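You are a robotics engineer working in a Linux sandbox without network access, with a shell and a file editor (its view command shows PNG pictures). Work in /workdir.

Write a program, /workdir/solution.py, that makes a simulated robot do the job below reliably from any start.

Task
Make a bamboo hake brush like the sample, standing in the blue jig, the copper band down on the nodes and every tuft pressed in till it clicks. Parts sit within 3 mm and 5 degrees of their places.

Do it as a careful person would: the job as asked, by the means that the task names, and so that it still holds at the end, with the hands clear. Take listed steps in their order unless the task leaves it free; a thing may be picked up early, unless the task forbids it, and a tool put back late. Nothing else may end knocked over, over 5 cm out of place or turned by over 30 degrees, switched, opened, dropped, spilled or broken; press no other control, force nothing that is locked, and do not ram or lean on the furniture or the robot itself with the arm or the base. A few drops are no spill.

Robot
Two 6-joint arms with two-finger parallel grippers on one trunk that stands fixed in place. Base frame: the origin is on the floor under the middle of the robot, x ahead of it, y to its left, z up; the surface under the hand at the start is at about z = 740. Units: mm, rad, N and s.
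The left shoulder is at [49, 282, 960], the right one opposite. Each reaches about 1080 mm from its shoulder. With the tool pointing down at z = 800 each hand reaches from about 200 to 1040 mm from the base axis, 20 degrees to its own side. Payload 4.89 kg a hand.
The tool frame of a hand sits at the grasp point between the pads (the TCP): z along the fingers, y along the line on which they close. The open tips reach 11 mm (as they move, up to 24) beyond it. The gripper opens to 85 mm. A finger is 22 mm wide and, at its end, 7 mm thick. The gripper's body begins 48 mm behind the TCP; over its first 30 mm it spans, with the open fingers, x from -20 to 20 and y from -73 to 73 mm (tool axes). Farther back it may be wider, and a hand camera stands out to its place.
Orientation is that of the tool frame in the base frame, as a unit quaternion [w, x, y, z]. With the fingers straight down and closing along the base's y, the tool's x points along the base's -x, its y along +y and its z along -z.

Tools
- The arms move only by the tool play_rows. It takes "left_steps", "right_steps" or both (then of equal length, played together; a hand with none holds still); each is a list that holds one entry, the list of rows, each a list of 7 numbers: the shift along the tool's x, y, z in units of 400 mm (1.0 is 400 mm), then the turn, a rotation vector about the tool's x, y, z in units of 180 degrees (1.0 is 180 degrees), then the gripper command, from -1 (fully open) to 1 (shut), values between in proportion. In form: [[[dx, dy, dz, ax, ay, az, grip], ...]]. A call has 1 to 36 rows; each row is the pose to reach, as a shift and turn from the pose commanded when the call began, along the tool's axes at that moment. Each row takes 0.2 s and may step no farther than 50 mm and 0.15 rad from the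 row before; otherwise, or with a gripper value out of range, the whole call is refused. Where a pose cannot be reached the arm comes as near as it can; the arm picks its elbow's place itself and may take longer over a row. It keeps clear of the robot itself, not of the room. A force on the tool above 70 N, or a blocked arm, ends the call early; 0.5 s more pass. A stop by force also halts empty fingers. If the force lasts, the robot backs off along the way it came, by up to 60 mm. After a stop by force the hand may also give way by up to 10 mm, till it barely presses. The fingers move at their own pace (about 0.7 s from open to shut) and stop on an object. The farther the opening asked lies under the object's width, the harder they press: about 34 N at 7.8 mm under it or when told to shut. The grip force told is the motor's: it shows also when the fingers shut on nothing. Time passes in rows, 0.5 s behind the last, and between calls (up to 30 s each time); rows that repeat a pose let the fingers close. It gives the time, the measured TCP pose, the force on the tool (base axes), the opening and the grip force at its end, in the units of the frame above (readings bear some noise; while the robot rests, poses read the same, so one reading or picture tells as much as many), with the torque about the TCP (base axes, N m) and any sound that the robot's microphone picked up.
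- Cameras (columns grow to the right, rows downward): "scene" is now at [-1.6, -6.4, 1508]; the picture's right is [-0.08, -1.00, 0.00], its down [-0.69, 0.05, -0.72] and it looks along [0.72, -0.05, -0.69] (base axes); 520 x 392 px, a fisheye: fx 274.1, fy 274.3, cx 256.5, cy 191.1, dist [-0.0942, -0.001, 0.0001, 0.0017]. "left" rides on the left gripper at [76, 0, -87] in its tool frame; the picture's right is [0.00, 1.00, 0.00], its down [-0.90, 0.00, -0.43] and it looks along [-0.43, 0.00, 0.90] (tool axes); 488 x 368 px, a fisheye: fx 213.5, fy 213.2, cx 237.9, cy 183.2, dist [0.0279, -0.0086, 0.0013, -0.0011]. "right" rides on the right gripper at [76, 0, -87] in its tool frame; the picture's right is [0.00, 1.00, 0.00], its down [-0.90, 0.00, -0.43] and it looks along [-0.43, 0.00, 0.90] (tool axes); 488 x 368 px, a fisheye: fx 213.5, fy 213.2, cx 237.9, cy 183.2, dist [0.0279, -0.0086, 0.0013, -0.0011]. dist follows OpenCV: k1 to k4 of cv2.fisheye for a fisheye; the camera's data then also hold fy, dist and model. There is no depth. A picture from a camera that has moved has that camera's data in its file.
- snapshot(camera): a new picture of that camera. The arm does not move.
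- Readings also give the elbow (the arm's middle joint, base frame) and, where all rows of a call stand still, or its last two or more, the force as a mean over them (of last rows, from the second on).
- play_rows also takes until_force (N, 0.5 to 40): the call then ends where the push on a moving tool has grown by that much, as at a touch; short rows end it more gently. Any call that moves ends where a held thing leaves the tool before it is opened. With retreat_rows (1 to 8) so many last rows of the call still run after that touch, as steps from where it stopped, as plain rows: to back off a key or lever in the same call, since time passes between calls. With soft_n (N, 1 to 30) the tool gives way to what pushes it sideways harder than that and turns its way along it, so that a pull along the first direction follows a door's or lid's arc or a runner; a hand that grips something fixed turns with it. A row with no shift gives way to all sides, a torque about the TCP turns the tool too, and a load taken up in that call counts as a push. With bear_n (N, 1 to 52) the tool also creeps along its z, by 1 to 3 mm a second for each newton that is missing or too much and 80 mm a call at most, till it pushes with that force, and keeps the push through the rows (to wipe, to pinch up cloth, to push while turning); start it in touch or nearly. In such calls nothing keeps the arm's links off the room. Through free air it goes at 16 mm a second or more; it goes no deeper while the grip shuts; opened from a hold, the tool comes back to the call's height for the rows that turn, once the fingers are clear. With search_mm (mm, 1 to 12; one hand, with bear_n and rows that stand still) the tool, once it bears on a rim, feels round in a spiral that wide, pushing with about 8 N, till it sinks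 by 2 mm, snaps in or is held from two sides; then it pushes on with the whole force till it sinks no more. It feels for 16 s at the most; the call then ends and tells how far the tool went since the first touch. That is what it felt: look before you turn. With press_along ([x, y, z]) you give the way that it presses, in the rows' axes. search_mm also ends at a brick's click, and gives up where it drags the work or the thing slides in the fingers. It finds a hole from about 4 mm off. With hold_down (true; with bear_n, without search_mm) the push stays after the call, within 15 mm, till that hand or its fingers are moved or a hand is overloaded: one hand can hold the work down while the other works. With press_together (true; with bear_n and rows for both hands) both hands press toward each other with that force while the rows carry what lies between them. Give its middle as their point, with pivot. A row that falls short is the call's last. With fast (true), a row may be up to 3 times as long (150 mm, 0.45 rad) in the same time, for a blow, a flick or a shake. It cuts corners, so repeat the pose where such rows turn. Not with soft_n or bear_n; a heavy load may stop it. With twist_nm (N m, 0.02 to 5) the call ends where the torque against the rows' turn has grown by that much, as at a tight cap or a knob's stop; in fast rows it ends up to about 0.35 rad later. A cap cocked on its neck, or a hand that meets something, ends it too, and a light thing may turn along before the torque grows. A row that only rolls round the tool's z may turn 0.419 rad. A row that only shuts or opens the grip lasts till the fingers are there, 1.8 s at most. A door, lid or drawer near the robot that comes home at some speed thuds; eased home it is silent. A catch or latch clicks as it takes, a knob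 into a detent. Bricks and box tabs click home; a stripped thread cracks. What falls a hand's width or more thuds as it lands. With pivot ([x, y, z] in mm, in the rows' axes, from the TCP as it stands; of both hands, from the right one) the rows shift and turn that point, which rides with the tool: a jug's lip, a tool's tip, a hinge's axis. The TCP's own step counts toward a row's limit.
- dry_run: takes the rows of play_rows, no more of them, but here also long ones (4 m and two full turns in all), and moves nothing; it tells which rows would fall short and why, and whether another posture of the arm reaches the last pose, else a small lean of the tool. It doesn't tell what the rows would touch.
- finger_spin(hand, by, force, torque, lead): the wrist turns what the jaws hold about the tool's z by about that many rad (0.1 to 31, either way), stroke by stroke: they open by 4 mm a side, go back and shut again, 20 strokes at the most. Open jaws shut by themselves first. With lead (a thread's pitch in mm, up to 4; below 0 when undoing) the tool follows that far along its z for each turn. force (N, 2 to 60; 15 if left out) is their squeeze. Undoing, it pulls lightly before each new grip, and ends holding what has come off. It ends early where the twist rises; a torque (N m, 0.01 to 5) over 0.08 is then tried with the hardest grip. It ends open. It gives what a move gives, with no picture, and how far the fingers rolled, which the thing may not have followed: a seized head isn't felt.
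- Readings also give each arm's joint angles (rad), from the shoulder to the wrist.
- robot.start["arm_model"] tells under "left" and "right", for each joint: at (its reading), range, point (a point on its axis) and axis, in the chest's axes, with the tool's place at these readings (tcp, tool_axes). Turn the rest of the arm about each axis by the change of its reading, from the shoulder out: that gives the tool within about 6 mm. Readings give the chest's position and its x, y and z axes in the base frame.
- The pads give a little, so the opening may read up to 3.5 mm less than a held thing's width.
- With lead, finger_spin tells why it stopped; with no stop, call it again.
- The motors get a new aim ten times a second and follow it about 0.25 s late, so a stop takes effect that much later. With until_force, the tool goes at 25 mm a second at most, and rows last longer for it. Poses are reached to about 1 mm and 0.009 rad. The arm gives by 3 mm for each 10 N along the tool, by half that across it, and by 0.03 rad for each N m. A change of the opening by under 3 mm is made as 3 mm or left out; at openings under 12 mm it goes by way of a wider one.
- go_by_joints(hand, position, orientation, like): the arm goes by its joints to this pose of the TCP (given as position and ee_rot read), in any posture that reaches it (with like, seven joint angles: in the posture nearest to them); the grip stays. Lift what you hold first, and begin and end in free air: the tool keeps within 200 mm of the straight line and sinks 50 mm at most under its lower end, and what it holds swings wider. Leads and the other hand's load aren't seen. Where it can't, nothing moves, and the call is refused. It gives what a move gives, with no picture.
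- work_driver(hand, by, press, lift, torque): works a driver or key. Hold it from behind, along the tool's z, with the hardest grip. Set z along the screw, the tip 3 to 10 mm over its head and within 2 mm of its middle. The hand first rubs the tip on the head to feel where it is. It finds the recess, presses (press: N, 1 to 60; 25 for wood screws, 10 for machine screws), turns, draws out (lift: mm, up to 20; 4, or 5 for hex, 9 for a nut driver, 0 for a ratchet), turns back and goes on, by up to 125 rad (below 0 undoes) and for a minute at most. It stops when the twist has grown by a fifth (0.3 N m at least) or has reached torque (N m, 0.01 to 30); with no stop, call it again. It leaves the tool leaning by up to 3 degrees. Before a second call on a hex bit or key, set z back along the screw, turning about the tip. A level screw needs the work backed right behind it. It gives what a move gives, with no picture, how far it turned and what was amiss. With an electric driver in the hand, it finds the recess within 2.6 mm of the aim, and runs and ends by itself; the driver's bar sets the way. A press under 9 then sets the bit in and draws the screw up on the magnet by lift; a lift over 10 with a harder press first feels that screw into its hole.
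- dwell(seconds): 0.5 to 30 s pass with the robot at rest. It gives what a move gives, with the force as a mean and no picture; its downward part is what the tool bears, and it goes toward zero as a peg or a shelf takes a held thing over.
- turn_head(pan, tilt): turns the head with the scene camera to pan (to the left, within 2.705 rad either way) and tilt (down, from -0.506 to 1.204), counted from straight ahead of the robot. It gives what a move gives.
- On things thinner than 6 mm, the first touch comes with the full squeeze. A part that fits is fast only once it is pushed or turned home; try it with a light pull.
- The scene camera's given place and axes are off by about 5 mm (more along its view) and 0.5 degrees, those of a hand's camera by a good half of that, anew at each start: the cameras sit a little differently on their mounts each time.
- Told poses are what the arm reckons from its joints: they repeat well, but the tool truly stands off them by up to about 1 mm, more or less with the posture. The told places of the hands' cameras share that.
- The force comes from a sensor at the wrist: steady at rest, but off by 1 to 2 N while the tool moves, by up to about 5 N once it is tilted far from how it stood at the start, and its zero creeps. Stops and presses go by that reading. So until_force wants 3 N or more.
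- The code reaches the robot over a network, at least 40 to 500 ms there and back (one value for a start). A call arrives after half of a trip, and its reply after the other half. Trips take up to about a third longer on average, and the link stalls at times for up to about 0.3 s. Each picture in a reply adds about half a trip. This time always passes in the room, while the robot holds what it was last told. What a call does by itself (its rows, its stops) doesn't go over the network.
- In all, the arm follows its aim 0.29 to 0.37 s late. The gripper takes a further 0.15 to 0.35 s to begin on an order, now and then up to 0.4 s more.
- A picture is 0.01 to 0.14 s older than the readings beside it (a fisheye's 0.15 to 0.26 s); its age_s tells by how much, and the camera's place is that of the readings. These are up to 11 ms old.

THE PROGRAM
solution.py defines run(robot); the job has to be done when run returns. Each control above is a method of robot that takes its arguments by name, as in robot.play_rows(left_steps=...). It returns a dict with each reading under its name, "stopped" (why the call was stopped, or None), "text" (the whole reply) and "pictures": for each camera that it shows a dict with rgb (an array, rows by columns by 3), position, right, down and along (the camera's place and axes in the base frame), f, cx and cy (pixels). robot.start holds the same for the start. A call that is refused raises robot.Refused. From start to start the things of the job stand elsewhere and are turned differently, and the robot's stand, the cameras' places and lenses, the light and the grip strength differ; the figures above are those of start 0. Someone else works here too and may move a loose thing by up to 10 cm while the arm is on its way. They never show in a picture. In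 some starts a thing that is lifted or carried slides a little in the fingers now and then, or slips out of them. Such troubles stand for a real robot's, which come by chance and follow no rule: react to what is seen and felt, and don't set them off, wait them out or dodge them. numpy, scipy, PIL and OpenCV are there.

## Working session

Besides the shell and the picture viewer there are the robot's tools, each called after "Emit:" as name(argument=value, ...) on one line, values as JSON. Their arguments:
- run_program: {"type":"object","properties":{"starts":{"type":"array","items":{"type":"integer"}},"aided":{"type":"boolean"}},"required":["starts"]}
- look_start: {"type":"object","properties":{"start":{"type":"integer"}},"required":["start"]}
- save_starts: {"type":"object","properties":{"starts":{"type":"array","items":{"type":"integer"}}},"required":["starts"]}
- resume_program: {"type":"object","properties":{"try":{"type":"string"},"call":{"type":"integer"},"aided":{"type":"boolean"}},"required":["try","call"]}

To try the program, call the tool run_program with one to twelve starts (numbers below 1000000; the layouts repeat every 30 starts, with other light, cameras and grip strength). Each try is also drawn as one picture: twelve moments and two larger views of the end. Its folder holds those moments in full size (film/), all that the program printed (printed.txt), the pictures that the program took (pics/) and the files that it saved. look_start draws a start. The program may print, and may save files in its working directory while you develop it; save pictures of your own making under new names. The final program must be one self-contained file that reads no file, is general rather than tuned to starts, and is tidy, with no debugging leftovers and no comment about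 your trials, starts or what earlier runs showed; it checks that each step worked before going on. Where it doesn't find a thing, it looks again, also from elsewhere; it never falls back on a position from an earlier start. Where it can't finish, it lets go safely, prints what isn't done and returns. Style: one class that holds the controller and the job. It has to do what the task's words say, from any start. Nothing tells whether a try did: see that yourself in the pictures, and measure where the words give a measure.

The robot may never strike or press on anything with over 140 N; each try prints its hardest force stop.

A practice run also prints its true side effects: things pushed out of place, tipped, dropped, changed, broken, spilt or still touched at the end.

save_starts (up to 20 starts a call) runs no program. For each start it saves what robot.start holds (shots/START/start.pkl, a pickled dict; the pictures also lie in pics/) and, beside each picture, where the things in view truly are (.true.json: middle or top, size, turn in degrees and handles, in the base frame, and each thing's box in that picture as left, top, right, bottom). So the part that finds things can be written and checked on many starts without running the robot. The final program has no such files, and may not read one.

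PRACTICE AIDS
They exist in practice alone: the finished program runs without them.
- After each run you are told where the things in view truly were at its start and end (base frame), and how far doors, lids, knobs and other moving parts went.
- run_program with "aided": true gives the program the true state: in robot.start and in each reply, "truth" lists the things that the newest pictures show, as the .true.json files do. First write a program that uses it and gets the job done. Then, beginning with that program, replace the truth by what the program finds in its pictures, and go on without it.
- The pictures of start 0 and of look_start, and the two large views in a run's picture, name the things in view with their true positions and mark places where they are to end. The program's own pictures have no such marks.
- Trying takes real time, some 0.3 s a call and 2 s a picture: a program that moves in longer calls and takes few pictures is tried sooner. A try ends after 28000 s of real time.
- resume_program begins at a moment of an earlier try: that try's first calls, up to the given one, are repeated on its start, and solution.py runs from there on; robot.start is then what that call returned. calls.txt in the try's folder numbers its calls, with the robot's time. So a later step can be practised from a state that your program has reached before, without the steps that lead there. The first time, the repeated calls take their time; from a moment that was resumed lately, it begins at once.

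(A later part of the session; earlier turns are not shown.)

```bash
cd /workdir; cat src/c_motion.py src/d_vision.py
```

```text
    # ---- Moving ----

    def told(self, hand):
        w, x, y, z = self.reading[hand + '_ee_rot']
        return frame(self.reading[hand + '_position'], Rotation.from_quat([x, y, z, w]).as_rotvec())

    def tool(self):
        return inv(self.board[self.hand]) @ self.told(self.hand)

    def aim(self):
        return inv(self.board[self.hand]) @ self.aims[self.hand]

    def width(self):
        return self.reading[self.hand + '_grip_width']

    def force(self):
        return self.board[self.hand][:3, :3].T @ self.reading[self.hand + '_ft_force']

    def between(self, start, end, step):
        """Poses from start to end, turning the way that the wrist's range allows."""
        pans = [self.posture(self.hand, pose)[1] for pose in (start, end)]
        first, last = (pan + wrapped(heading_of(pose) - pan) for pose, pan in zip((start, end), pans))
        lean = turn_of(end @ inv(frame(turn=(last - first) * UP) @ start))
        shift = end[:3, 3] - start[:3, 3]
        count = int(max(norm(shift) / step, np.hypot(last - first, norm(lean)) / 0.13)) + 1
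        return [nudged(nudged(start, part * shift, part * (last - first) * UP),
                       turn=frame(turn=(part - 1) * (last - first) * UP)[:3, :3] @ (part * lean))
                for part in np.arange(1, count + 1) / count]

    def path(self, *legs):
        """Rows' poses along legs, each a pose and the step in mm with which to get there."""
        poses = [self.aim()]
        for pose, step in legs:
            poses += self.between(poses[-1], pose, step)
        return poses[1:]

    def play(self, poses, openings=None, touch=None):
        """Moves the hand through the poses; tells whether it was stopped, as by a touch of so many N."""
        hand = self.hand
        options = {'until_force': touch} if touch else {}
        todo = list(zip(poses, openings or [self.openings[hand]] * len(poses)))
        while todo:
            back, rows = inv(self.aim()), [[0.0] * 7]
            for pose, opening in todo[:36]:
                turn = turn_of(back @ pose) / np.pi
                if len(rows) > 1 and norm(turn - rows[-1][3:6]) > 0.146 / np.pi:
                    break
                rows.append([*(back @ pose)[:3, 3] / 400, *turn, 1 - 2 * opening / 85])
            played, todo = todo[:len(rows) - 1], todo[len(rows) - 1:]
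            try:
                self.reading = self.robot.play_rows(
                    **{hand + '_steps': [np.array(rows[1:]).tolist()]}, **options)
            except self.robot.Refused as refusal:
                raise RuntimeError(f'a move was refused ({refusal})') from refusal
            self.clicks += len(re.findall(r'heard:.*(?:snap|click)', self.reading['text']))
            self.openings[hand] = played[-1][1]
            self.follow([pose for pose, _ in played], touch)
            if self.held and self.width() < self.held.width - 4:
                self.held = None
                raise RuntimeError('the part slipped out of the fingers')
            if self.reading['stopped']:
                return True
        return False

    def follow(self, poses, pushing):
        """Keeps track of the pose that the arm is told to hold.

        The tool scatters round that pose from move to move, so one reading counts only in part.
        """
        tool, aim = self.tool(), poses[-1]
        if self.reading['stopped']:
            aim = min(poses, key=lambda pose: distance(pose, tool))
            aim = placed(aim, (*aim[:2, 3], tool[2, 3]))
        gap = (tool - aim)[:3, 3]
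        if pushing:
            gap[2] = 0
        if angle_between(tool, aim) > 1.2 * DEG or (self.reading['stopped'] and not pushing):
            aim = tool
        else:
            aim = nudged(aim, gap if norm(gap) > 2 else 0.35 * gap)
        self.aims[self.hand] = self.board[self.hand] @ aim

    def glide(self, poses, openings):
        """Follows a way that should be free to its end; backs off from whatever it meets there."""
        way, goal = [self.aim(), *poses], poses[-1]
        for _ in range(3):
            if self.play(poses, openings) or norm(self.force()) > 11:
                tool = self.tool()
                reached = min(range(len(way)), key=lambda k: distance(way[k], tool))
                back = [way[0], *(pose for pose in way[:reached] if distance(pose, tool) > 25)]
                self.play(self.path((back[-1], 20)))
                raise RuntimeError(f'the {self.hand} arm met something')
            if distance(self.tool(), goal) < 2.5 and angle_between(self.tool(), goal) < 1.2 * DEG:
                return
            poses, openings = self.path((goal, 30), (goal, 30)), None
        raise RuntimeError(f'the {self.hand} arm fell short')

    def set_opening(self, opening):
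        self.play([self.aim()] * 2, [opening] * 2)

    def travel(self, goal, opening=None):
        """Goes to the pose through free air, over whatever stands in the way and off the wall."""
        def wrist(pose):
            return self.posture(self.hand, pose)[2]

        def through(corners, step):
            return [pose for ends in pairwise(corners) for pose in self.between(*ends, step)]

        start, before = self.aim(), self.openings[self.hand]
        opening = before if opening is None else opening
        solids = self.gripper(before) + self.gripper(opening)
        if self.held:
            solids = self.gripper(self.width()) + moved(PARTS[self.held.kind].solids, self.held.pose)
        points = self.skin(solids, 12)
        unknown = self.unexplored or [STRAYS] * int(norm((goal - start)[:2, 3]) > 60)
        heights = self.height_map(self.fixtures() + self.others() + unknown, 9)

        corners = [start, goal]
        inward = WALL - min(wrist(pose)[:, 1].min() for pose in through(corners, 45))
        if inward > 5:
            corners[1:1] = [nudged(pose, (0, inward, 0)) for pose in corners]
        line = [start] + through(corners, 12)
        gaps = [self.clearance(heights, np.vstack([apply(pose, points), wrist(pose)]))
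                - (24 if self.held else 10) for pose in line]
        lift, rest = [], through(corners, 45)
        if min(gaps) < 0:
            level = max(pose[2, 3] - gap for pose, gap in zip(line, gaps))
            corners = [nudged(pose, max(level - pose[2, 3], 0) * UP) for pose in corners]
            rise = corners[0][2, 3] - start[2, 3]
            if rise:
                lift = self.path((nudged(start, min(rise, 26) * UP), 14), (corners[0], 45))
            rest = lift[-1:] + through(corners, 45) + self.between(corners[-1], goal, 35)
        rest += [goal] * 2
        self.glide(lift + rest, [before] * len(lift) + [opening] * len(rest))

    def park(self):
        x, y, z = PARKING
        goal = placed(downward(0), (x, y * SIDES[self.hand], z))
        if distance(self.aims[self.hand], goal) > 10:
            self.travel(inv(self.board[self.hand]) @ goal)

    def use(self, hand):
        """Makes this hand the working one, with the other out of its way."""
        if hand != self.hand:
            self.park()
            self.hand = hand

    def hands_for(self, position):
        y = apply(self.board[self.hand], position)[1]
        return sorted(SIDES, key=lambda hand: -SIDES[hand] * y - 110 * (hand == self.hand))

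    @staticmethod
    def camera_over(point, heading, share=1.0):
        """The tool pose that puts the camera at the point, or only part of the way towards it."""
        tool = downward(heading)
        return placed(tool, np.array(point) - tool[:3, :3] @ (CAMERA * (share, 1, 1)))

    # ---- Seeing ----

    def look(self):
        """A picture from the working hand, with each pixel's chance of having each colour."""
        hand = self.hand
        shot = self.robot.snapshot(camera=hand)['pictures'][hand]
        axes = np.column_stack([shot['right'], shot['down'], shot['along']])
        image = cv2.GaussianBlur(shot['rgb'].astype(np.float32), (0, 0), 0.7)
        logs = np.log(image + 2)
        tone = np.dstack([-np.diff(logs), np.log(image.mean(-1) + 2)])
        wood = tone[(abs(tone - (0.21, 0.37, 5.0)) < (0.11, 0.11, 0.7)).all(-1)]
        if len(wood) > 4000 or hand not in self.wood:
            self.wood[hand] = np.median(wood, 0) if len(wood) else np.array([0.2, 0.35, 5.0])
        tone = np.float32(tone - self.wood[hand])
        odds = {}
        for name, mean, spread, (ab, ac, bc) in COLOURS:
            shape = np.linalg.cholesky(np.outer(spread, spread) * [[1, ab, ac], [ab, 1, bc], [ac, bc, 1]])
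            off = np.square((tone - np.float32(mean)) @ np.float32(inv(shape).T)).sum(-1)
            odds[name] = odds.get(name, 0) + (1 + off / 6) ** -4.5 / float(np.diag(shape).prod())
        total = sum(odds.values())
        odds['hair'], odds['tip'] = odds['hair'] + odds['tip'], 0.6 * odds['hair'] + odds['tip']
        return SimpleNamespace(
            hand=hand, lens=shot, image=image, light=tone[..., 2],
            chance={name: value / total for name, value in odds.items()},
            told=frame(shot['position'], Rotation.from_matrix(axes).as_rotvec()),
            gripper=moved(self.gripper(self.width()), self.told(hand)))

    def eye(self, view):
        return inv(self.board[view.hand]) @ view.told @ self.mount[view.hand]

    def fingers_in(self, view):
        return moved(view.gripper[:10], inv(self.board[view.hand]))

    @staticmethod
    def bend(lens, angle):
        return angle * np.polyval([*lens['dist'][::-1], 1], angle ** 2)

    def project(self, view, eye, points):
        lens = view.lens
        local = (points - eye[:3, 3]) @ eye[:3, :3]
        off = np.maximum(norm(local[..., :2], axis=-1, keepdims=True), 1e-9)
        bent = self.bend(lens, np.minimum(np.arctan2(off, local[..., 2:]), 1.5))
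        return local[..., :2] / off * bent * (lens['f'], lens['fy']) + (lens['cx'], lens['cy'])

    def rays(self, view, eye, pixels):
        lens = view.lens
        flat = (pixels - (lens['cx'], lens['cy'])) / (lens['f'], lens['fy'])
        bent = np.maximum(norm(flat, axis=-1, keepdims=True), 1e-9)
        table = np.linspace(0, 1.5, 300)
        angle = np.interp(bent, self.bend(lens, table), table)
        return np.concatenate([flat / bent * np.sin(angle), np.cos(angle)], -1) @ eye[:3, :3].T

    @staticmethod
    def in_picture(view, pixels):
        """Whether the pixels lie in the lens's circle and above the gripper's body."""
        height, width = view.light.shape
        inside = norm(pixels - (width / 2, height / 2), axis=-1) < 0.467 * width
        return inside & (pixels[..., 1] > 3) & (pixels[..., 1] < 0.79 * height)

    @staticmethod
    def trace(solids, origins, rays):
        """For each ray, the distance to the first solid that it meets and that solid's index."""
        depth, index = np.full(len(rays), np.inf), np.full(len(rays), -1)
        for number, solid in enumerate(solids):
            axes = solid.pose[:3, :3].T
            start = axes @ np.atleast_2d(origins - solid.pose[:3, 3]).T
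            way = axes @ rays.T + 1e-12
            middle, spread = -start / way, solid.half[:, None] / abs(way)
            if solid.round:
                square = way[0] ** 2 + way[1] ** 2
                middle[:2] = -(start[0] * way[0] + start[1] * way[1]) / square
                gap = middle[0] ** 2 - (start[0] ** 2 + start[1] ** 2 - solid.half[0] ** 2) / square
                spread[:2] = np.sign(gap) * np.sqrt(abs(gap))
            enter, leave = (middle - spread).max(0), (middle + spread).min(0)
            hit = (enter < leave) & (enter > 0) & (enter < depth)
            depth[hit], index[hit] = enter[hit], number
        return depth, index

    @staticmethod
    def towards(solids, origin, rays):
        """Those of the solids that may lie in the bundle of rays."""
        middle = rays.mean(0) / norm(rays.mean(0))
        cone = np.arccos(np.clip((rays @ middle).min(), -1, 1))
        offsets = np.array([solid.pose[:3, 3] for solid in solids]).reshape(-1, 3) - origin
        sizes = np.array([norm(solid.half) for solid in solids])
        ranges = norm(offsets, axis=1)
        angles = np.arccos(np.clip(offsets @ middle / ranges, -1, 1))
        near = (ranges < sizes) | (angles < cone + np.arcsin(np.minimum(sizes / ranges, 1)))
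        return [solid for solid, keep in zip(solids, near) if keep]

    def judge(self, kind, poses, views, around, taken=(), faces=PLAIN_FACES):
        """A function that tells how well a pose near these explains the pictures.

        It gives the score, the share of the part's pixels that have the right colour, and their
        number. Only the given faces count, and no pixels that are hidden by the solids around
        or show the taken ones.
        """
        part = PARTS[kind]
        corners = np.vstack([apply(pose, CORNERS * (part.half + 7)) for pose in poses])
        bundles = []
        for view in views:
            eye = self.eye(view)
            outline = self.project(view, eye, corners)
            low = np.maximum(outline.min(0), 0).astype(int)
            high = np.minimum(outline.max(0), view.light.shape[::-1]).astype(int)
            if (high <= low).any():
                continue
            stride = int(np.sqrt(np.prod(high - low) / 2500)) + 1
            pixels = np.mgrid[low[0]:high[0]:stride, low[1]:high[1]:stride].reshape(2, -1).T
            pixels = pixels[self.in_picture(view, pixels)]
            if not len(pixels):
                continue
            rays, origin = self.rays(view, eye, pixels), eye[:3, 3]
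            limit = self.trace(self.towards(around + self.fingers_in(view), origin, rays),
                               origin, rays)[0] + 1
            if taken:
                limit[self.trace(self.towards(taken, origin, rays), origin, rays)[1] >= 0] = 0
            at = pixels[:, 1], pixels[:, 0]
            chances = [view.chance[solid.face][at] if solid.face in faces else np.zeros(len(rays))
                       for solid in part.solids]
            bundles.append(np.column_stack([np.tile(origin, (len(rays), 1)), rays, limit,
                                            np.full(len(rays), stride ** 2), view.light[at], *chances]))
        data = np.vstack(bundles or [np.zeros((0, 9 + len(part.solids)))])
        origins, rays, (limit, area, light), chances = data[:, :3], data[:, 3:6], data[:, 6:9].T, data[:, 9:]
        holes = np.array([solid.face == 'hole' for solid in part.solids])
        plain = np.array([solid.face in faces for solid in part.solids])

        def verdict(pose):
            depth, index = self.trace(moved(part.solids, pose), origins, rays)
            seen = np.flatnonzero(depth < limit)
            body, hollow = seen[plain[index[seen]]], seen[holes[index[seen]]]
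            if not len(body):
                return 0.0, 0.0, 0.0
            size = area[body].sum()
            share = chances[body, index[body]] @ area[body] / size
            score = 2 * (share - 0.8 * LEAST_SHARE[kind]) * size
            if len(hollow):
                darker = light[body].mean() - light[hollow].mean()
                score += area[hollow].sum() * np.clip(2 * darker, -1, 1.5)
            return score, share, size
        return verdict

    @staticmethod
    def freedoms(kind, pose, tumbled=False):
        """Ways in which a resting part can be off, each about 1 mm at the part's ends."""
        part = PARTS[kind]
        ways = np.diag([1, 1, 1, *[1 / part.half.max()] * 3])
        if tumbled:
            return ways
        standing_rod = part.solids[0].round and abs(pose[2, 2]) > 0.7
        return ways[[0, 1] if standing_rod else [0, 1, 5]]

    @staticmethod
    def align(verdict, pose, ways, steps=(4, 2, 1, 0.5)):
        """Slides the pose along the ways as long as that explains the pictures better."""
        best = verdict(pose)[0]
        for step in steps:
            for _ in range(6):
                before = best
                for way in step * np.vstack([ways, -ways]):
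                    trial = nudged(pose, way[:3], way[3:])
                    score = verdict(trial)[0]
                    if score > best:
                        pose, best = trial, score
                if best == before:
                    break
        return pose

    @staticmethod
    def contours(solid, origin):
        """Points and directions along the solid's edges and, for a rod, its outline."""
        half, lines = solid.half, []
        if solid.round:
            angles = np.arange(40) * np.pi / 20
            circle = np.column_stack([np.cos(angles), np.sin(angles), 0 * angles])
            lines += [(circle * half + z * UP, np.cross(UP, circle)) for z in (-half[2], half[2])]
            x, y, _ = apply(inv(solid.pose), origin)
            spread = np.arccos(min(half[0] / max(np.hypot(x, y), 1e-6), 1))
            sides = np.arctan2(y, x) + np.array([-spread, spread])
            rails = [(2, half * (np.cos(a), np.sin(a), 0)) for a in sides] if spread else []
        else:
            rails = [(axis, half * corner * (np.arange(3) != axis))
                     for axis in range(3) for corner in CORNERS if corner[axis] > 0]
        for axis, middle in rails:
            along = np.outer(np.arange(1.5 - half[axis], half[axis] - 1, 1.5), np.eye(3)[axis])
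            lines.append((middle + along, np.tile(np.eye(3)[axis], (len(along), 1))))
        points, directions = map(np.vstack, zip(*lines))
        return apply(solid.pose, points), directions @ solid.pose[:3, :3].T

    def edges(self, view, kind, pose, around):
        """The part's edges that the picture should show.

        Gives their points, their pixels, the directions across them, a number for the two faces
        that meet there, and the picture's colours at quarter pixels across them.
        """
        eye = self.eye(view)
        origin = eye[:3, 3]
        own = moved(PARTS[kind].solids, pose)
        points, directions = map(np.vstack, zip(*(self.contours(solid, origin) for solid in own)))
        pixels = self.project(view, eye, points)
        along = self.project(view, eye, points + 0.1 * directions) - pixels
        normals = along[:, ::-1] * (1, -1) / np.maximum(norm(along, axis=1), 1e-9)[:, None]
        keep = self.in_picture(view, pixels) & (norm(along, axis=1) > 0.02)

        sides = np.array([0, -1.6, -0.5, 0.5, 1.6])[:, None, None]
        rays = self.rays(view, eye, pixels + sides * normals).reshape(-1, 3)
        scene = widened(own, -0.02) + self.towards(around + self.fingers_in(view), origin, rays)
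        depth, index = (result.reshape(5, -1) for result in self.trace(scene, origin, rays))
        names = sorted({solid.face for solid in scene} | {'hand'})
        faces = np.array([names.index(solid.face) for solid in scene] + [-1])[index[1:]]
        reach = norm(points - origin, axis=1)
        keep &= (depth[0] > reach - 0.5) & (faces != names.index('hand')).all(0)
        keep &= (faces[0] == faces[1]) & (faces[1] != faces[2]) & (faces[2] == faces[3])
        keep &= ~((index[2:4] >= len(own)) & (depth[2:4] < reach + 3)).any(0)
        normals[faces[1] > faces[2]] *= -1
        points, pixels, normals = points[keep], pixels[keep], normals[keep]
        pairs = np.sort(faces[1:3, keep], 0).T @ (100, 1)

        samples = pixels[:, None] + ACROSS[:, None] * normals[:, None]
        profiles = np.stack([map_coordinates(view.image[..., channel], samples.T[::-1], order=3,
                                             prefilter=False, mode='nearest').T
                             for channel in range(3)], -1)
        return points, pixels, normals, pairs, profiles

    def match_edges(self, view, kind, pose, around):
        """Finds the part's edges in the picture near where the pose puts them.

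        Gives the edge points in the part's frame, the pixels where they are seen, the
        directions across the edges, and weights.
        """
        points, pixels, normals, pairs, profiles = self.edges(view, kind, pose, around)
        slopes, weights = np.zeros(profiles.shape[:2]), np.zeros(len(points))
        for pair in np.unique(pairs):
            group = pairs == pair
            contrast = (profiles[group, 15] - profiles[group, 5]).mean(0)
            slopes[group] = np.gradient(profiles[group] @ contrast / (norm(contrast) + 1e-6), 0.25, axis=1)
            weights[group] = 1 / max(group.sum(), 25)
        peak = slopes[:, 1:-1].argmax(1) + 1
        left, top, right = (slopes[np.arange(len(peak)), peak + k] for k in (-1, 0, 1))
        found = ACROSS[peak] + 0.125 * (right - left) / np.maximum(2 * top - left - right, 1e-6)
        good = (top >= np.maximum(left, right)) & (top > 1.5)
        weights *= top ** 2 / (top ** 2 + 36)
        return (apply(inv(pose), points[good]), (pixels + found[:, None] * normals)[good],
                normals[good], weights[good])

    def solve(self, model, matches, spreads, noise):
        """The parameters, expected within their spreads, that lay the edges where they are seen.

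        For each view's matches, the model turns the parameters into the poses of eye and part.
        The noise is the error, in pixels, that the points of one edge have in common.
        """
        def errors(values):
            gaps = []
            for view, (points, pixels, normals, _) in matches:
                eye, pose = model(view, values)
                gaps.append(((self.project(view, eye, apply(pose, points)) - pixels) * normals).sum(1))
            return np.concatenate(gaps)

        weights = np.concatenate([match[3] for _, match in matches]) / noise ** 2
        prior = np.diag(1 / np.square(spreads))
        values = np.zeros(len(spreads))
        for scale in (4, 1.5, 0.7, 0.4, 0.4):
            gaps = errors(values)
            slopes = np.array([errors(values + 0.01 * unit) - gaps for unit in np.eye(len(values))]) / 0.01
            weighted = slopes * weights / (1 + (gaps / scale) ** 2)
            values = values - np.linalg.solve(weighted @ slopes.T + prior,
                                              weighted @ gaps + prior @ values)
        return values

    def sharpen(self, kind, expected, pose, views, around, ways, spreads):
        """Fits the part's edges, starting from the pose, within the spreads of the expected one."""
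        def model(view, values):
            twist = values @ ways
            return self.eye(view), nudged(expected, twist[:3], twist[3:])

        for _ in range(2):
            matches = [(view, self.match_edges(view, kind, pose, around)) for view in views]
            pose = model(views[0], self.solve(model, matches, spreads, 0.3))[1]
        return pose

    def end_for_end(self, pose, view):
        """A pipe's pose, reversed if need be: its open end has a dark bore and the node near it."""
        def light(points):
            pixels = self.project(view, self.eye(view), points)
            return map_coordinates(view.light, pixels.T[::-1], order=1, mode='nearest')

        middle, axis = pose[:3, 3], pose[:3, 2]
        if abs(axis[2]) > 0.7:
            ring = (middle + 60 * UP) + CORNERS[::2] * (3.9, 3.9, 0)
            bore = np.median(light(ring)) - light(middle[None] + 60 * UP)[0] > 0.22
            right = bore == (axis[2] > 0)
        else:
            lines = [light(middle + 6.5 * UP + np.outer(node + np.arange(-4, 4.1, 0.5), axis))
                     for node in (NODE, -NODE)]
            dips = [(line[0] + line[-1]) / 2 - line.min() for line in lines]
            right = dips[0] > dips[1]
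        return pose if right else pose @ frame(turn=(np.pi, 0, 0))

    def measure(self, thing, views):
        """Updates the pose of a resting thing from close pictures, the first from above it."""
        def judged(pose):
            return self.judge(kind, [pose], views[-1:], around, taken)(pose)[:2]

        kind, around = thing.kind, self.fixtures() + self.others(thing)
        taken = widened(self.others(thing), 1)
        pose = self.align(self.judge(kind, [thing.pose], views, around, taken), thing.pose,
                          self.freedoms(kind, thing.pose))
        score, share = judged(pose)
        if len(views) == 1:
            for rival in self.find(kind, views, self.guesses(kind, views, around), around):
                own, portion = judged(rival.pose)
                if share < LEAST_SHARE[kind] or (distance(rival.pose, pose) < 60 and own > 1.4 * score):
                    pose, score, share = rival.pose, own, portion
        if share < LEAST_SHARE[kind]:
            self.loose = [other for other in self.loose if other is not thing]
            raise RuntimeError(f'the {kind} is not where it was')
        if kind == 'pipe':
            pose = self.end_for_end(pose, views[0])
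        ways = self.freedoms(kind, pose)
        thing.pose = self.sharpen(kind, pose, pose, views, around, ways, [2] * len(ways))

    def patches(self, kind, view, around):
        """Rays to the patches of the part's colour that the parts around do not account for."""
        eye = self.eye(view)
        mask = np.uint8(view.chance[KEY_COLOURS[kind]] > 0.5)
        if kind != 'tuft':
            mask = cv2.morphologyEx(mask, cv2.MORPH_OPEN, np.ones((2, 2)))
        pixels = np.argwhere(mask)[:, ::-1]
        known = widened(parts_among(around) + self.fingers_in(view), 3)
        hidden = self.trace(known, eye[:3, 3], self.rays(view, eye, pixels))[1] >= 0
        mask[tuple(pixels[hidden | ~self.in_picture(view, pixels)].T[::-1])] = 0
        _, _, stats, centres = cv2.connectedComponentsWithStats(mask)
        areas, centres = stats[1:, cv2.CC_STAT_AREA], centres[1:]
        order = [k for k in np.argsort(-areas) if areas[k] >= (5 if kind == 'tuft' else 40)]
        rays = self.rays(view, eye, centres[order])
        return rays[rays[:, 2] < -0.35][:8]

    def guesses(self, kind, views, around):
        """Groups of poses at rest, each of which would show the part at a patch of its colour."""
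        part = PARTS[kind]
        key = next(s.pose[:3, 3] for s in part.solids if s.face == KEY_COLOURS[kind]) * UP
        heights, groups = self.supports(around), []
        for view in views:
            origin = self.eye(view)[:3, 3]
            for ray, (turn, span, supports) in product(self.patches(kind, view, around), STANCES[kind]):
                stance = frame(turn=np.array(turn) * DEG)
                for support in supports:
                    level = support + self.half_height(kind, stance) + apply(stance, key)[2]
                    point = origin + ray * (level - origin[2]) / ray[2]
                    borne = (abs(self.height_at(heights, point + 8 * CORNERS) - support) < 1).any()
                    if borne and not any(
                            turn == other and norm(point - place) < 6 for other, place, _ in groups):
                        poses = [nudged(stance, turn=yaw * DEG * UP) for yaw in range(0, span, 15)]
                        groups.append((turn, point, [placed(p, point - apply(p, key)) for p in poses]))
        return [poses for _, _, poses in groups]

    def stands_out(self, kind, pose, views, around, taken):
        """Whether the colour ends on both sides of the part, as it does not on a large patch."""
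        shifts = [(2 * PARTS[kind].half[0] + 8) * np.array([np.cos(a), np.sin(a), 0])
                  for a in np.arange(4) * np.pi / 4]
        pairs = [[nudged(pose, shift), nudged(pose, -shift)] for shift in shifts]
        verdict = self.judge(kind, sum(pairs, []), views, around, taken)
        return any(max(verdict(other)[1] for other in pair) < 0.7 * LEAST_SHARE[kind]
                   for pair in pairs)

    def find(self, kind, views, groups, around):
        """The parts of this kind that the pictures show near the groups of poses, best first."""
        known, heights, offers = parts_among(around), self.supports(around), []
        for poses in groups:
            verdict = self.judge(kind, poses, views, around, known)
            pose = max(poses, key=lambda option: verdict(option)[0])
            if verdict(pose)[1] > 0.45 * LEAST_SHARE[kind]:
                verdict = self.judge(kind, [pose], views, around, known)
                pose = self.align(verdict, pose, self.freedoms(kind, pose), (4, 2, 1))
                if self.rests(kind, pose, heights):
                    offers.append((verdict(pose)[0], pose))
        found = []
        for score, pose in sorted(offers, key=lambda offer: -offer[0]):
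            if score > 0 and all(distance(pose, other.pose) > 11 for other in found):
                taken = known + widened(self.solids_of(found), 1)
                own, share, size = self.judge(kind, [pose], views, around, taken)(pose)
                _, key_share, key_size = self.judge(kind, [pose], views, around, taken,
                                                    [KEY_COLOURS[kind]])(pose)
                if (own > 0.4 * score and share > LEAST_SHARE[kind] and size > 80
                        and key_share > 0.2 and key_share * key_size > 8
                        and self.stands_out(kind, pose, views, around, taken)):
                    found.append(thing_at(kind, pose))
        return found
```

```bash
cd /workdir; cat src/e_plan.py
```

```text
    # ---- Planning ----

    def ground(self, solids):
        """Height maps of the solids: for the fingers at each fit, for the body, and for room."""
        tall = [solid for solid in solids if solid.pose[2, 3] > 60]
        return SimpleNamespace(fingers=[self.height_map(solids, margin) for _, margin in FITS],
                               body=self.height_map(solids, 6),
                               room=np.maximum(self.height_map(solids, 28), self.height_map(tall, 85)))

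    def has_room(self, hand, tool, opening, fit, ground):
        reaches, _, wrist = self.posture(hand, tool)
        if opening not in self.skins:
            solids = self.gripper(opening)
            self.skins[opening] = self.skin(solids[:4], 3), self.skin(solids[4:], 9)
        fingers, body = self.skins[opening]
        return (reaches and self.clearance(ground.fingers[fit], apply(tool, fingers)) > 1
                and self.clearance(ground.body, np.vstack([apply(tool, body), wrist])) > 5)

    def grasps(self, thing, ground, pitches, plain=False):
        """Ways to take the part, easiest first: hand, tool in the part's frame, pitch, opening."""
        kind, part = thing.kind, PARTS[thing.kind]
        level = self.levelled(kind, thing.pose)
        top, middle = self.half_height(kind, level), level[:3, 3]
        standing = top > 20
        if standing and part.solids[0].round:
            lines = [(heading * DEG, part.width) for heading in range(-180, 180, 15)]
        else:
            lines = [(np.arctan2(-sign * level[0, i], sign * level[1, i]), 2 * part.half[i])
                     for i in range(3) for sign in (1, -1)
                     if part.half[i] < 20 and abs(level[2, i]) < 0.5]
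        depths = [min(part.depth, 2 * top - 1.5)]
        offsets = (0, 14, -14, 28, -28, 36, -36)
        if standing:
            depths, offsets = [part.depth, max(part.depth - 6, 12)], (0, 5, -5)
        elif kind == 'tuft':
            middle, offsets = apply(level, 10 * UP), (0, 5, -5, 12, -12, 18, -18)

        usual = SEAT_HEADINGS[kind][0] * DEG if standing else heading_of(self.aim())
        hands = self.hands_for(middle)

        def effort(option):
            hand, (heading, _), pitch, offset, depth, fit = option
            return (8 * hands.index(hand) + abs(wrapped(heading - usual)) / 2 + pitches.index(pitch)
                    + abs(offset) / 4 + (depths[0] - depth) / 2 + 2.5 * fit)

        options = product(hands, lines, pitches, (0,) if plain else offsets, depths, range(len(FITS)))
        for hand, (heading, width), pitch, offset, depth, fit in sorted(options, key=effort):
            tool = downward(heading, pitch * DEG)
            pad = (0, 0, TIP - 10) if standing else (-7 * np.sign(round(tool[2, 0], 3)), 0, TIP - 3)
            position = middle + offset * downward(heading)[:3, 0] - tool[:3, :3] @ pad
            position[2] = level[2, 3] + top - depth - TIP * tool[2, 2] + 11 * abs(tool[2, 0])
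            grasp = inv(level) @ placed(tool, position)
            opening = width + 2 * FITS[fit][0]
            if self.has_room(hand, thing.pose @ grasp, opening, fit, ground):
                yield hand, grasp, pitch, opening

    def set_downs(self, thing, hand, grasp, pitch, opening, ground):
        """Transfers that leave the part in an open place on the board, nearest first."""
        spots = np.array(list(product(range(-140, 141, 20), range(-420, 421, 35), [0])), float)
        spots = spots[self.height_at(ground.room, spots) == 0]
        ranges = norm((spots - thing.pose[:3, 3])[:, :2], axis=1)
        start = heading_of(thing.pose @ grasp)
        headings = sorted(np.arange(-180, 180, 45) * DEG, key=lambda h: abs(wrapped(h - start)))
        outline = CORNERS * PARTS[thing.kind].half
        for spot, heading in product(spots[np.argsort(ranges + 500 * (ranges < 30))[:40]], headings):
            goal = downward(heading, pitch * DEG) @ inv(grasp)
            goal = placed(goal, spot + self.half_height(thing.kind, goal) * UP)
            if ((self.height_at(ground.room, apply(goal, outline)) <= 0).all()
                    and self.has_room(hand, goal @ grasp, opening, 0, ground)):
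                yield Transfer(hand, grasp, opening, goal, False)

    def direct(self, thing, seat, ground):
        """A transfer straight into the seat, if there is one."""
        if self.flips_needed(thing.kind, thing.pose):
            return None
        for hand, grasp, _, opening in self.grasps(thing, ground, (0,), plain=True):
            start = heading_of(thing.pose @ grasp)
            for heading in sorted(SEAT_HEADINGS[thing.kind], key=lambda h: abs(h * DEG - start)):
                goal = placed(downward(heading * DEG) @ inv(grasp), seat[:3, 3])
                if self.posture(hand, goal @ grasp)[0]:
                    return Transfer(hand, grasp, opening, goal, True)
        return None

    def flips(self, thing, now, later):
        """Transfers that bring the part a quarter turn nearer to upright."""
        needed = self.flips_needed(thing.kind, thing.pose)
        grasps = self.grasps(thing, now, (-45, -60, 45, 30, -30, 60)) if needed else ()
        for hand, grasp, pitch, opening in islice(grasps, 30):
            after = pitch - 90 * np.sign(pitch)
            if self.flips_needed(thing.kind, downward(0, after * DEG) @ inv(grasp)) < needed:
                yield from islice(self.set_downs(thing, hand, grasp, after, opening, later), 6)

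    def shifts(self, thing, now, later):
        """Transfers that only move the part to an open place."""
        for way in islice(self.grasps(thing, now, (0, 20, -20, 35, -35, 50, -50, 58, -58)), 6):
            yield from islice(self.set_downs(thing, *way, later), 24)

    def route(self, thing, seat, now, later):
        """The first transfer on a way that ends with the part in its seat, or None."""
        transfer = self.direct(thing, seat, later)
        if transfer:
            return transfer
        for transfer in chain(islice(self.flips(thing, now or later, later), 12),
                              self.shifts(thing, now, later) if now else ()):
            if self.route(thing_at(thing.kind, transfer.goal), seat, None, later):
                return transfer
        return None

    def choose(self, things, seat, coming=()):
        """One of the things and its next transfer; failing that, a neighbour to move away.

        The solids that are coming will stand in the way of all but this transfer.
        """
        def grounds(thing, extra):
            solids = self.fixtures() + self.others(thing)
            now = self.ground(solids)
            return now, self.ground(solids + extra) if extra else now

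        maps = [grounds(thing, list(coming)) for thing in things]
        direct = [(thing, self.direct(thing, seat, later)) for thing, (_, later) in zip(things, maps)]
        direct = [(thing, transfer) for thing, transfer in direct if transfer]
        if direct:
            return min(direct, key=lambda pair: distance(pair[0].pose, seat) - 100 * pair[1].opening)
        for thing, (now, later) in zip(things, maps):
            transfer = self.route(thing, seat, now, later)
            if transfer:
                return thing, transfer
        for thing in things:
            surroundings = box('wood', (*thing.pose[:2, 3], 0), (85, 85, 1))
            for other in sorted(self.loose, key=lambda other: distance(other.pose, thing.pose)):
                if other is not thing and distance(other.pose, thing.pose) < 110:
                    for transfer in self.shifts(other, *grounds(other, [surroundings, *coming])):
                        return other, transfer
        raise RuntimeError(f'no room to take a {things[0].kind}')
```

```bash
cd /workdir; cat src/f_job.py
```

```text
    # ---- Getting to know the bench ----

    def shift_board(self, jig):
        """Moves the working hand's idea of the board to a jig seen at this pose."""
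        yaw = wrapped(2 * np.arctan2(jig[1, 0], jig[0, 0])) / 2
        self.board[self.hand] = self.board[self.hand] @ frame(jig[:3, 3] - JIG[:3, 3], yaw * UP)

    def find_jig(self):
        floor = [box('wood', (0, 0, -5), (900, 1200, 5))]
        for x, y in ((-40, 60), (-40, -120), (-40, 260), (-220, 60), (80, 60), (-220, 300)):
            self.travel(self.camera_over((x, y * SIDES[self.hand], 320), 0), 85)
            views = [self.look()]
            jigs = self.find('jig', views, self.guesses('jig', views, floor), floor)
            if jigs:
                self.shift_board(jigs[0].pose)
                self.board = dict.fromkeys(SIDES, self.board[self.hand])
                return
        raise RuntimeError('the jig is nowhere to be seen')

    def calibrate(self):
        """Learns from the jig how the hand's camera sits and where this arm reckons the board."""
        hand, side = self.hand, SIDES[self.hand]
        views = []
        for heading, height in ((90, 290), (90, 172), (0, 172), (-90, 172)):
            self.travel(self.camera_over((0, 0, height), side * heading * DEG), 85)
            views.append(self.look())

        over = placed(self.aim(), (26, 0, 26 + TIP + 9))
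        self.travel(over, 0)
        if not self.play(self.path((nudged(over, -20 * UP), 1.6)), touch=4):
            raise RuntimeError('the jig was not felt where it was seen')
        self.shift_board(nudged(JIG, (self.tool()[2, 3] - 26 - SHUT_TIP) * UP))

        def model(view, values):
            return (self.eye(view) @ frame(values[:3], values[3:6] / 100),
                    nudged(JIG, (*values[6:8], 0), values[8] / 100 * UP))

        ways = np.diag([1, 1, 1, 0, 0, 0.01])[[0, 1, 2, 5]]
        poses = [self.align(self.judge('jig', [JIG], [view], BOARD), JIG, ways) for view in views]
        for _ in range(3):
            matches = [(view, self.match_edges(view, 'jig', pose, BOARD))
                       for view, pose in zip(views, poses)]
            if min(len(match[0]) for _, match in matches) < 80:
                raise RuntimeError("the jig's edges are not clear to see")
            values = self.solve(model, matches, [4, 4, 4, 0.7, 0.7, 0.7, 9, 9, 3], 0.08)
            self.mount[hand] = self.mount[hand] @ frame(values[:3], values[3:6] / 100)
            self.shift_board(model(views[0], values)[1])
            poses = [JIG] * len(views)
        return views

    def look_from(self, x, y, heading=0):
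        """A wide picture from over this place, if a hand can get there."""
        for hand, turn in product(self.hands_for(np.array([x, y, 0])), (heading, 0, 90, -90)):
            tool = self.camera_over((x, y, 300), turn * DEG)
            if self.posture(hand, tool)[0]:
                self.use(hand)
                self.travel(tool, 85)
                return [self.look()]
        return []

    def take_stock(self, views, hints=()):
        """Renews the list of loose parts from the pictures; tells whether none is missing."""
        def lacking(kind):
            return PARTS[kind].count - sum(thing.kind == kind for thing in self.built + self.loose)

        def add(kind, groups):
            found = self.find(kind, views, groups, self.fixtures() + self.others())
            self.loose += found[:lacking(kind)]

        def in_sight(pose, limit):
            return any(norm((self.eye(view) - pose)[:2, 3]) < limit for view in views)

        former = [(thing.kind, thing.pose) for thing in self.loose if in_sight(thing.pose, 150)]
        self.loose = [thing for thing in self.loose if not in_sight(thing.pose, 150)]
        kinds = ('band', 'bar', 'tuft', 'pipe')
        for kind in filter(lacking, kinds):
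            add(kind, [[pose] for name, pose in [*former, *RACK_SLOTS, *hints]
                       if name == kind and in_sight(pose, 330)])
        for kind in filter(lacking, kinds):
            add(kind, self.guesses(kind, views, self.fixtures() + self.others()))
        return not any(map(lacking, kinds))

    def search(self, near, hints=(), views=()):
        """Looks from more and more places round this one until every loose part is found."""
        views = list(views)
        places = sorted(product((-270, -140, 50, 200), range(-560, 561, 160)),
                        key=lambda place: np.hypot(place[0] + 30 - near[0], place[1] - near[1]))
        for place in places:
            new = self.look_from(*place)
            views += new
            if new and len(views) > 1 and self.take_stock(views[-4:], hints):
                return
        raise RuntimeError('a part is nowhere to be seen')

    def survey(self):
        self.use('left')
        self.find_jig()
        self.unexplored = [box('wood', (0, 0, 0), (900, 1200, 57)),
                           box('wood', (-40, 244, 0), (10, 106, 125))]
        views = []
        for hand, places in LOOKOUTS.items():
            self.use(hand)
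            views += self.calibrate()[:1]
            for place in places:
                views += self.look_from(*place)
        if not self.take_stock(views):
            self.search((0, 0), views=views)
        self.unexplored = []

    # ---- Handling a part ----

    def look_down_on(self, thing, heading):
        """A close picture from straight above the thing, or from as near to that as is possible."""
        x, y, z = thing.pose[:3, 3]
        top = z + self.half_height(thing.kind, thing.pose)
        for share in (1, 0.6, 0.3, 0):
            tool = self.camera_over((x, y, top + 130), heading, share)
            if self.posture(self.hand, tool)[0]:
                break
        heights = self.height_map(self.fixtures() + self.others(), 9)
        gap = self.clearance(heights, apply(tool, self.skin(self.gripper(45), 12))) - 11
        self.travel(nudged(tool, max(-gap, 0) * UP), 45)
        return self.look()

    def pick(self, thing, transfer):
        kind, part, grasp = thing.kind, PARTS[thing.kind], transfer.grasp
        self.use(transfer.hand)
        planned = thing.pose
        views = [self.look_down_on(thing, heading_of(planned @ grasp))]
        self.measure(thing, views)
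        if distance(thing.pose, planned) > 5 or angle_between(thing.pose, planned) > 12 * DEG:
            return False
        self.travel(nudged(thing.pose @ grasp, (part.depth + 14) * UP), transfer.opening)
        views.append(self.look())
        self.measure(thing, views)
        if distance(thing.pose, planned) > 6:
            return False

        tool = thing.pose @ grasp
        over = placed(tool, (*tool[:2, 3], self.aim()[2, 3] - 6))
        if self.play(self.path((over, 5), (tool, 5), (tool, 5)), touch=5):
            raise RuntimeError(f'the fingers met something on their way to the {kind}')
        miss = apply(inv(self.tool()), tool[:3, 3]) * (1, 0, 1)
        self.set_opening(0)
        width = transfer.opening - 2 * FITS[0][0], transfer.opening - 2 * FITS[-1][0]
        if not width[0] - 4 < self.width() < width[1] + 2:
            self.set_opening(transfer.opening)
            raise RuntimeError(f'the fingers did not close on the {kind}')
        self.loose = [other for other in self.loose if other is not thing]
        self.held = SimpleNamespace(kind=kind, pose=frame(miss) @ inv(grasp), width=self.width(),
                                    opening=transfer.opening)
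        return True

    def check_held(self, view):
        """Gives the held part's pose, and notes it if the part has slid in the fingers."""
        kind, tool, eye = self.held.kind, self.tool(), self.eye(view)
        part, expected = PARTS[kind], tool @ self.held.pose
        x, y, z = tool[:3, :3].T
        swing = y / part.half.max()
        arm = expected[:3, 3] - apply(tool, (TIP - 10) * UP)
        ways = np.array([[*z, 0, 0, 0], [*np.cross(swing, arm), *swing], [*x, 0, 0, 0], [*y, 0, 0, 0]])
        around = self.fixtures() + self.others()
        alike = [solid for solid in around if solid.face == KEY_COLOURS[kind]]
        verdict = self.judge(kind, [expected], [view], around, alike, [KEY_COLOURS[kind]])
        rough = self.align(verdict, expected, ways[:{'tuft': 1, 'pipe': 2}.get(kind, 3)], (3, 1.5, 0.7))
        pose = self.sharpen(kind, expected, rough, [view], around, ways, (3, 1.5, 1.5, 0.7))
        ends = np.outer((-1, 1), part.half * (part.half == part.half.max()))
        seen, due = (self.project(view, eye, apply(option, ends)) for option in (pose, expected))
        self.slide = np.r_[norm(seen - due, axis=1), verdict(rough)[0] / verdict(expected)[0], verdict(pose)[0] / verdict(expected)[0], apply(inv(expected), rough[:3, 3])]
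        if norm(seen - due, axis=1).max() < 2.5:
            spreads = (0.2, 0.2, 0.2, 0.3) if part.solids[0].round else (0.3, 0.3, 1, 0.6)
            pose = self.sharpen(kind, expected, expected, [view], around, ways, spreads)
        self.held.pose = inv(tool) @ pose
        return pose

    def hover(self, goal, offset):
        """Holds the part, turned like the goal, at an offset from it; gives a picture and its pose."""
        for _ in range(3):
            self.travel(nudged(goal, offset) @ inv(self.held.pose))
            view = self.look()
            pose = self.check_held(view)
            if angle_between(pose, goal) < 1.2 * DEG:
                break
        return view, pose

    def let_go(self):
        """Eases off whatever the part presses on, opens the fingers and gives the part."""
        held, self.held = self.held, None
        thing = thing_at(held.kind, self.tool() @ held.pose)
        eased = nudged(self.aim(), np.clip(self.force()[2] - 2, 0, 20) / 2 * UP)
        self.play([eased] * 2)
        self.set_opening(held.opening)
        return thing

    def set_down(self, goal):
        _, pose = self.hover(goal, 22 * UP)
        down = nudged(self.aim(), goal[:3, 3] - pose[:3, 3])
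        self.play(self.path((nudged(down, 3 * UP), 5), (nudged(down, -6 * UP), 1)), touch=3)
        thing = self.let_go()
        thing.pose = placed(goal, (*thing.pose[:2, 3], goal[2, 3]))
        self.loose.append(thing)

    def target(self, kind, seat, view):
        """Where the seat truly is, going by what the picture shows of the parts under it."""
        pipes = [thing for thing in self.built if thing.kind == 'pipe']
        if kind == 'band':
            place = np.mean([pipe.pose[:3, 3] for pipe in pipes], 0)
        elif kind == 'tuft':
            pipe = min(pipes, key=lambda thing: distance(thing.pose, seat))
            self.remeasure(pipe, view)
            place = apply(pipe.pose, 60 * UP)
        else:
            base = self.built[0] if self.built else self.jig
            self.remeasure(base, view)
            place = min(apply(base.pose, np.outer(ROW, (0, 1, 0))),
                        key=lambda hole: abs(hole[1] - seat[1, 3]))
        return np.array([*place[:2], seat[2, 3]])

    def remeasure(self, thing, view):
        """Updates where a part stands in the brush; a pipe may lean about its foot."""
        around = self.fixtures(thing) + self.others()
        if self.held:
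            around += moved(PARTS[self.held.kind].solids, self.tool() @ self.held.pose)
        ways = self.freedoms(thing.kind, thing.pose)
        if thing.kind == 'pipe':
            ways = np.array([[0.5, 0, 0, 0, 1 / 120, 0], [0, 0.5, 0, -1 / 120, 0, 0]])
        verdict = self.judge(thing.kind, [thing.pose], [view], around)
        pose = self.align(verdict, thing.pose, ways, (1, 0.5))
        thing.pose = self.sharpen(thing.kind, thing.pose, pose, [view], around, ways, [1.2] * len(ways))
        return verdict(thing.pose)[1]

    def insert(self, home):
        """Lowers the part until it is stopped; tells whether the tool is then at its home pose."""
        def height():
            return self.tool()[2, 3] - home[2, 3]

        joint, rod_like = JOINTS[self.held.kind], PARTS[self.held.kind].solids[0].round
        over = nudged(home, (joint.entry + 3.5) * UP)
        if height() < joint.entry + 3:
            over = nudged(home, max(joint.entry + 3.5, height() + 3) * UP)
            self.play(self.path((placed(over, (*self.aim()[:2, 3], over[2, 3])), 5)))
        mouth, end = nudged(home, (joint.entry - 3) * UP), nudged(home, -9 * UP)
        self.play(self.path((over, 5), (over, 5), (mouth, 1.6), (nudged(home, 4 * UP), 5), (end, 1.6)),
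                  touch=4)
        if 2.5 < height() < joint.entry - (1 if rod_like else 6):
            self.play(self.path((end, 2)), touch=8)
        return abs(height()) < joint.leeway

    def press(self, depth, force):
        """Pushes down with up to this force; tells whether there has been a click."""
        before = self.clicks
        self.play(self.path((nudged(self.aim(), -depth * UP), 1.6)), touch=force)
        return self.clicks > before

    def press_top(self, tuft):
        """Presses a tuft home with the shut fingers, which cannot slide down it as a grip can."""
        x, y, z = tuft.pose[:3, 3]
        over = placed(downward(heading_of(self.aim())), (x, y, z + PARTS['tuft'].half[2] + SHUT_TIP + 8))
        over = over @ frame((3, 0, 0))
        self.play(self.path((placed(self.aim(), (*self.aim()[:2, 3], over[2, 3] + 6)), 14)))
        self.set_opening(0)
        self.play(self.path((over, 5), (over, 5)))
        return self.press(24, 20) or self.press(20, 28)

    def seat(self, goal):
        kind, joint = self.held.kind, JOINTS[self.held.kind]
        half, clicks = PARTS[kind].half[2], self.clicks
        for number, probe in enumerate(PROBES):
            if number % joint.tries == 0:
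                beside = (goal @ inv(self.held.pose))[:3, 0] * joint.aside
                view, pose = self.hover(goal, (joint.entry + joint.hover) * UP + beside)
                foot = pose[:3, 3] - half * pose[:3, 2] * np.sign(pose[2, 2])
                shift = self.target(kind, goal, view) - half * UP - foot
                home = placed(self.aim(), self.tool()[:3, 3] + shift)
            if self.insert(nudged(home, home[:3, :2] @ probe * (joint.play, joint.play, 0))):
                break
        else:
            raise RuntimeError(f'the {kind} does not go in')
        fast = kind != 'tuft' or self.clicks > clicks or self.press(13, 17)
        thing = self.let_go()
        thing.pose = placed(goal, (*thing.pose[:2, 3], goal[2, 3]))
        if not (fast or self.press_top(thing)):
            self.loose.append(thing)
            raise RuntimeError('the tuft does not click')
        self.built.append(thing)

    # ---- The job ----

    def put_aside(self):
        """Sets what the hand holds down in an open place."""
        thing = thing_at(self.held.kind, self.tool() @ self.held.pose)
        level = self.levelled(thing.kind, thing.pose)
        tool = level @ inv(self.held.pose)
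        pitch = np.arctan2(tool[2, 0], -tool[2, 2]) / DEG
        ground = self.ground(self.fixtures() + self.others())
        for transfer in self.set_downs(thing, self.hand, inv(self.held.pose), pitch, self.held.opening, ground):
            return self.set_down(transfer.goal)
        raise RuntimeError(f'no open place for the {thing.kind}')

    def persist(self, step, hints=()):
        """Repeats the step until it says that it is done, taking stock anew after any trouble."""
        lost, troubles = None, 0
        for _ in range(20):
            try:
                if self.held:
                    self.put_aside()
                elif lost is not None:
                    self.search(lost, hints)
                lost = None
                if step():
                    return
            except RuntimeError as trouble:
                print(f'Trouble: {trouble}.')
                lost, troubles = self.tool()[:2, 3], troubles + 1
                if troubles > 5:
                    break
        raise RuntimeError('too much has gone wrong')

    def carry(self, things, seat, coming=()):
        """Makes one transfer; tells whether that has filled the seat."""
        thing, transfer = self.choose(things, seat, coming)
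        if not self.pick(thing, transfer):
            return False
        if transfer.final:
            self.seat(transfer.goal)
        else:
            self.set_down(transfer.goal)
        return transfer.final

    def ready_tufts(self):
        """Stands up or moves a tuft that could not be taken once the brush is in the way."""
        seat = SEATS[-1][1]
        ground = self.ground(self.fixtures() + BRUSH)
        awkward = [thing for thing in self.loose
                   if thing.kind == 'tuft' and not self.direct(thing, seat, ground)]
        if awkward:
            self.carry(awkward, seat, BRUSH)
        return not awkward

    def fill(self, kind, seat):
        things = [thing for thing in self.loose if thing.kind == kind]
        if not things:
            raise RuntimeError(f'no {kind} is known')
        return self.carry(things, seat)

    def inspect(self, things):
        """Looks down on parts that were just put in, and notes how they stand."""
        view = self.look_down_on(things[len(things) // 2], heading_of(self.aim()))
        for thing in things:
            if self.remeasure(thing, view) < 0.8 * LEAST_SHARE[thing.kind]:
                raise RuntimeError(f'a {thing.kind} is not in its place')

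    def make_brush(self):
        self.survey()
        self.persist(self.ready_tufts)
        for number, (kind, seat) in enumerate(SEATS):
            self.persist(lambda: self.fill(kind, seat), [(kind, seat)])
            if number in (0, 5):
                self.inspect([thing for thing in self.built if thing.kind == kind])

    def withdraw(self):
        """Lets go of anything still held and takes both hands out of the way."""
        for step in (lambda: self.held and self.put_aside(), self.park):
            try:
                step()
            except RuntimeError as trouble:
                print(f'Trouble: {trouble}.')

    def run(self):
        try:
            self.make_brush()
            print('The brush is made.')
        except (RuntimeError, self.robot.Refused) as trouble:
            missing = ', '.join(kind for kind, _ in SEATS[len(self.built):])
            print(f'Not finished: {trouble}. Still to be put in: {missing or "nothing"}.')
        self.withdraw()


def run(robot):
    BrushMaker(robot).run()
```

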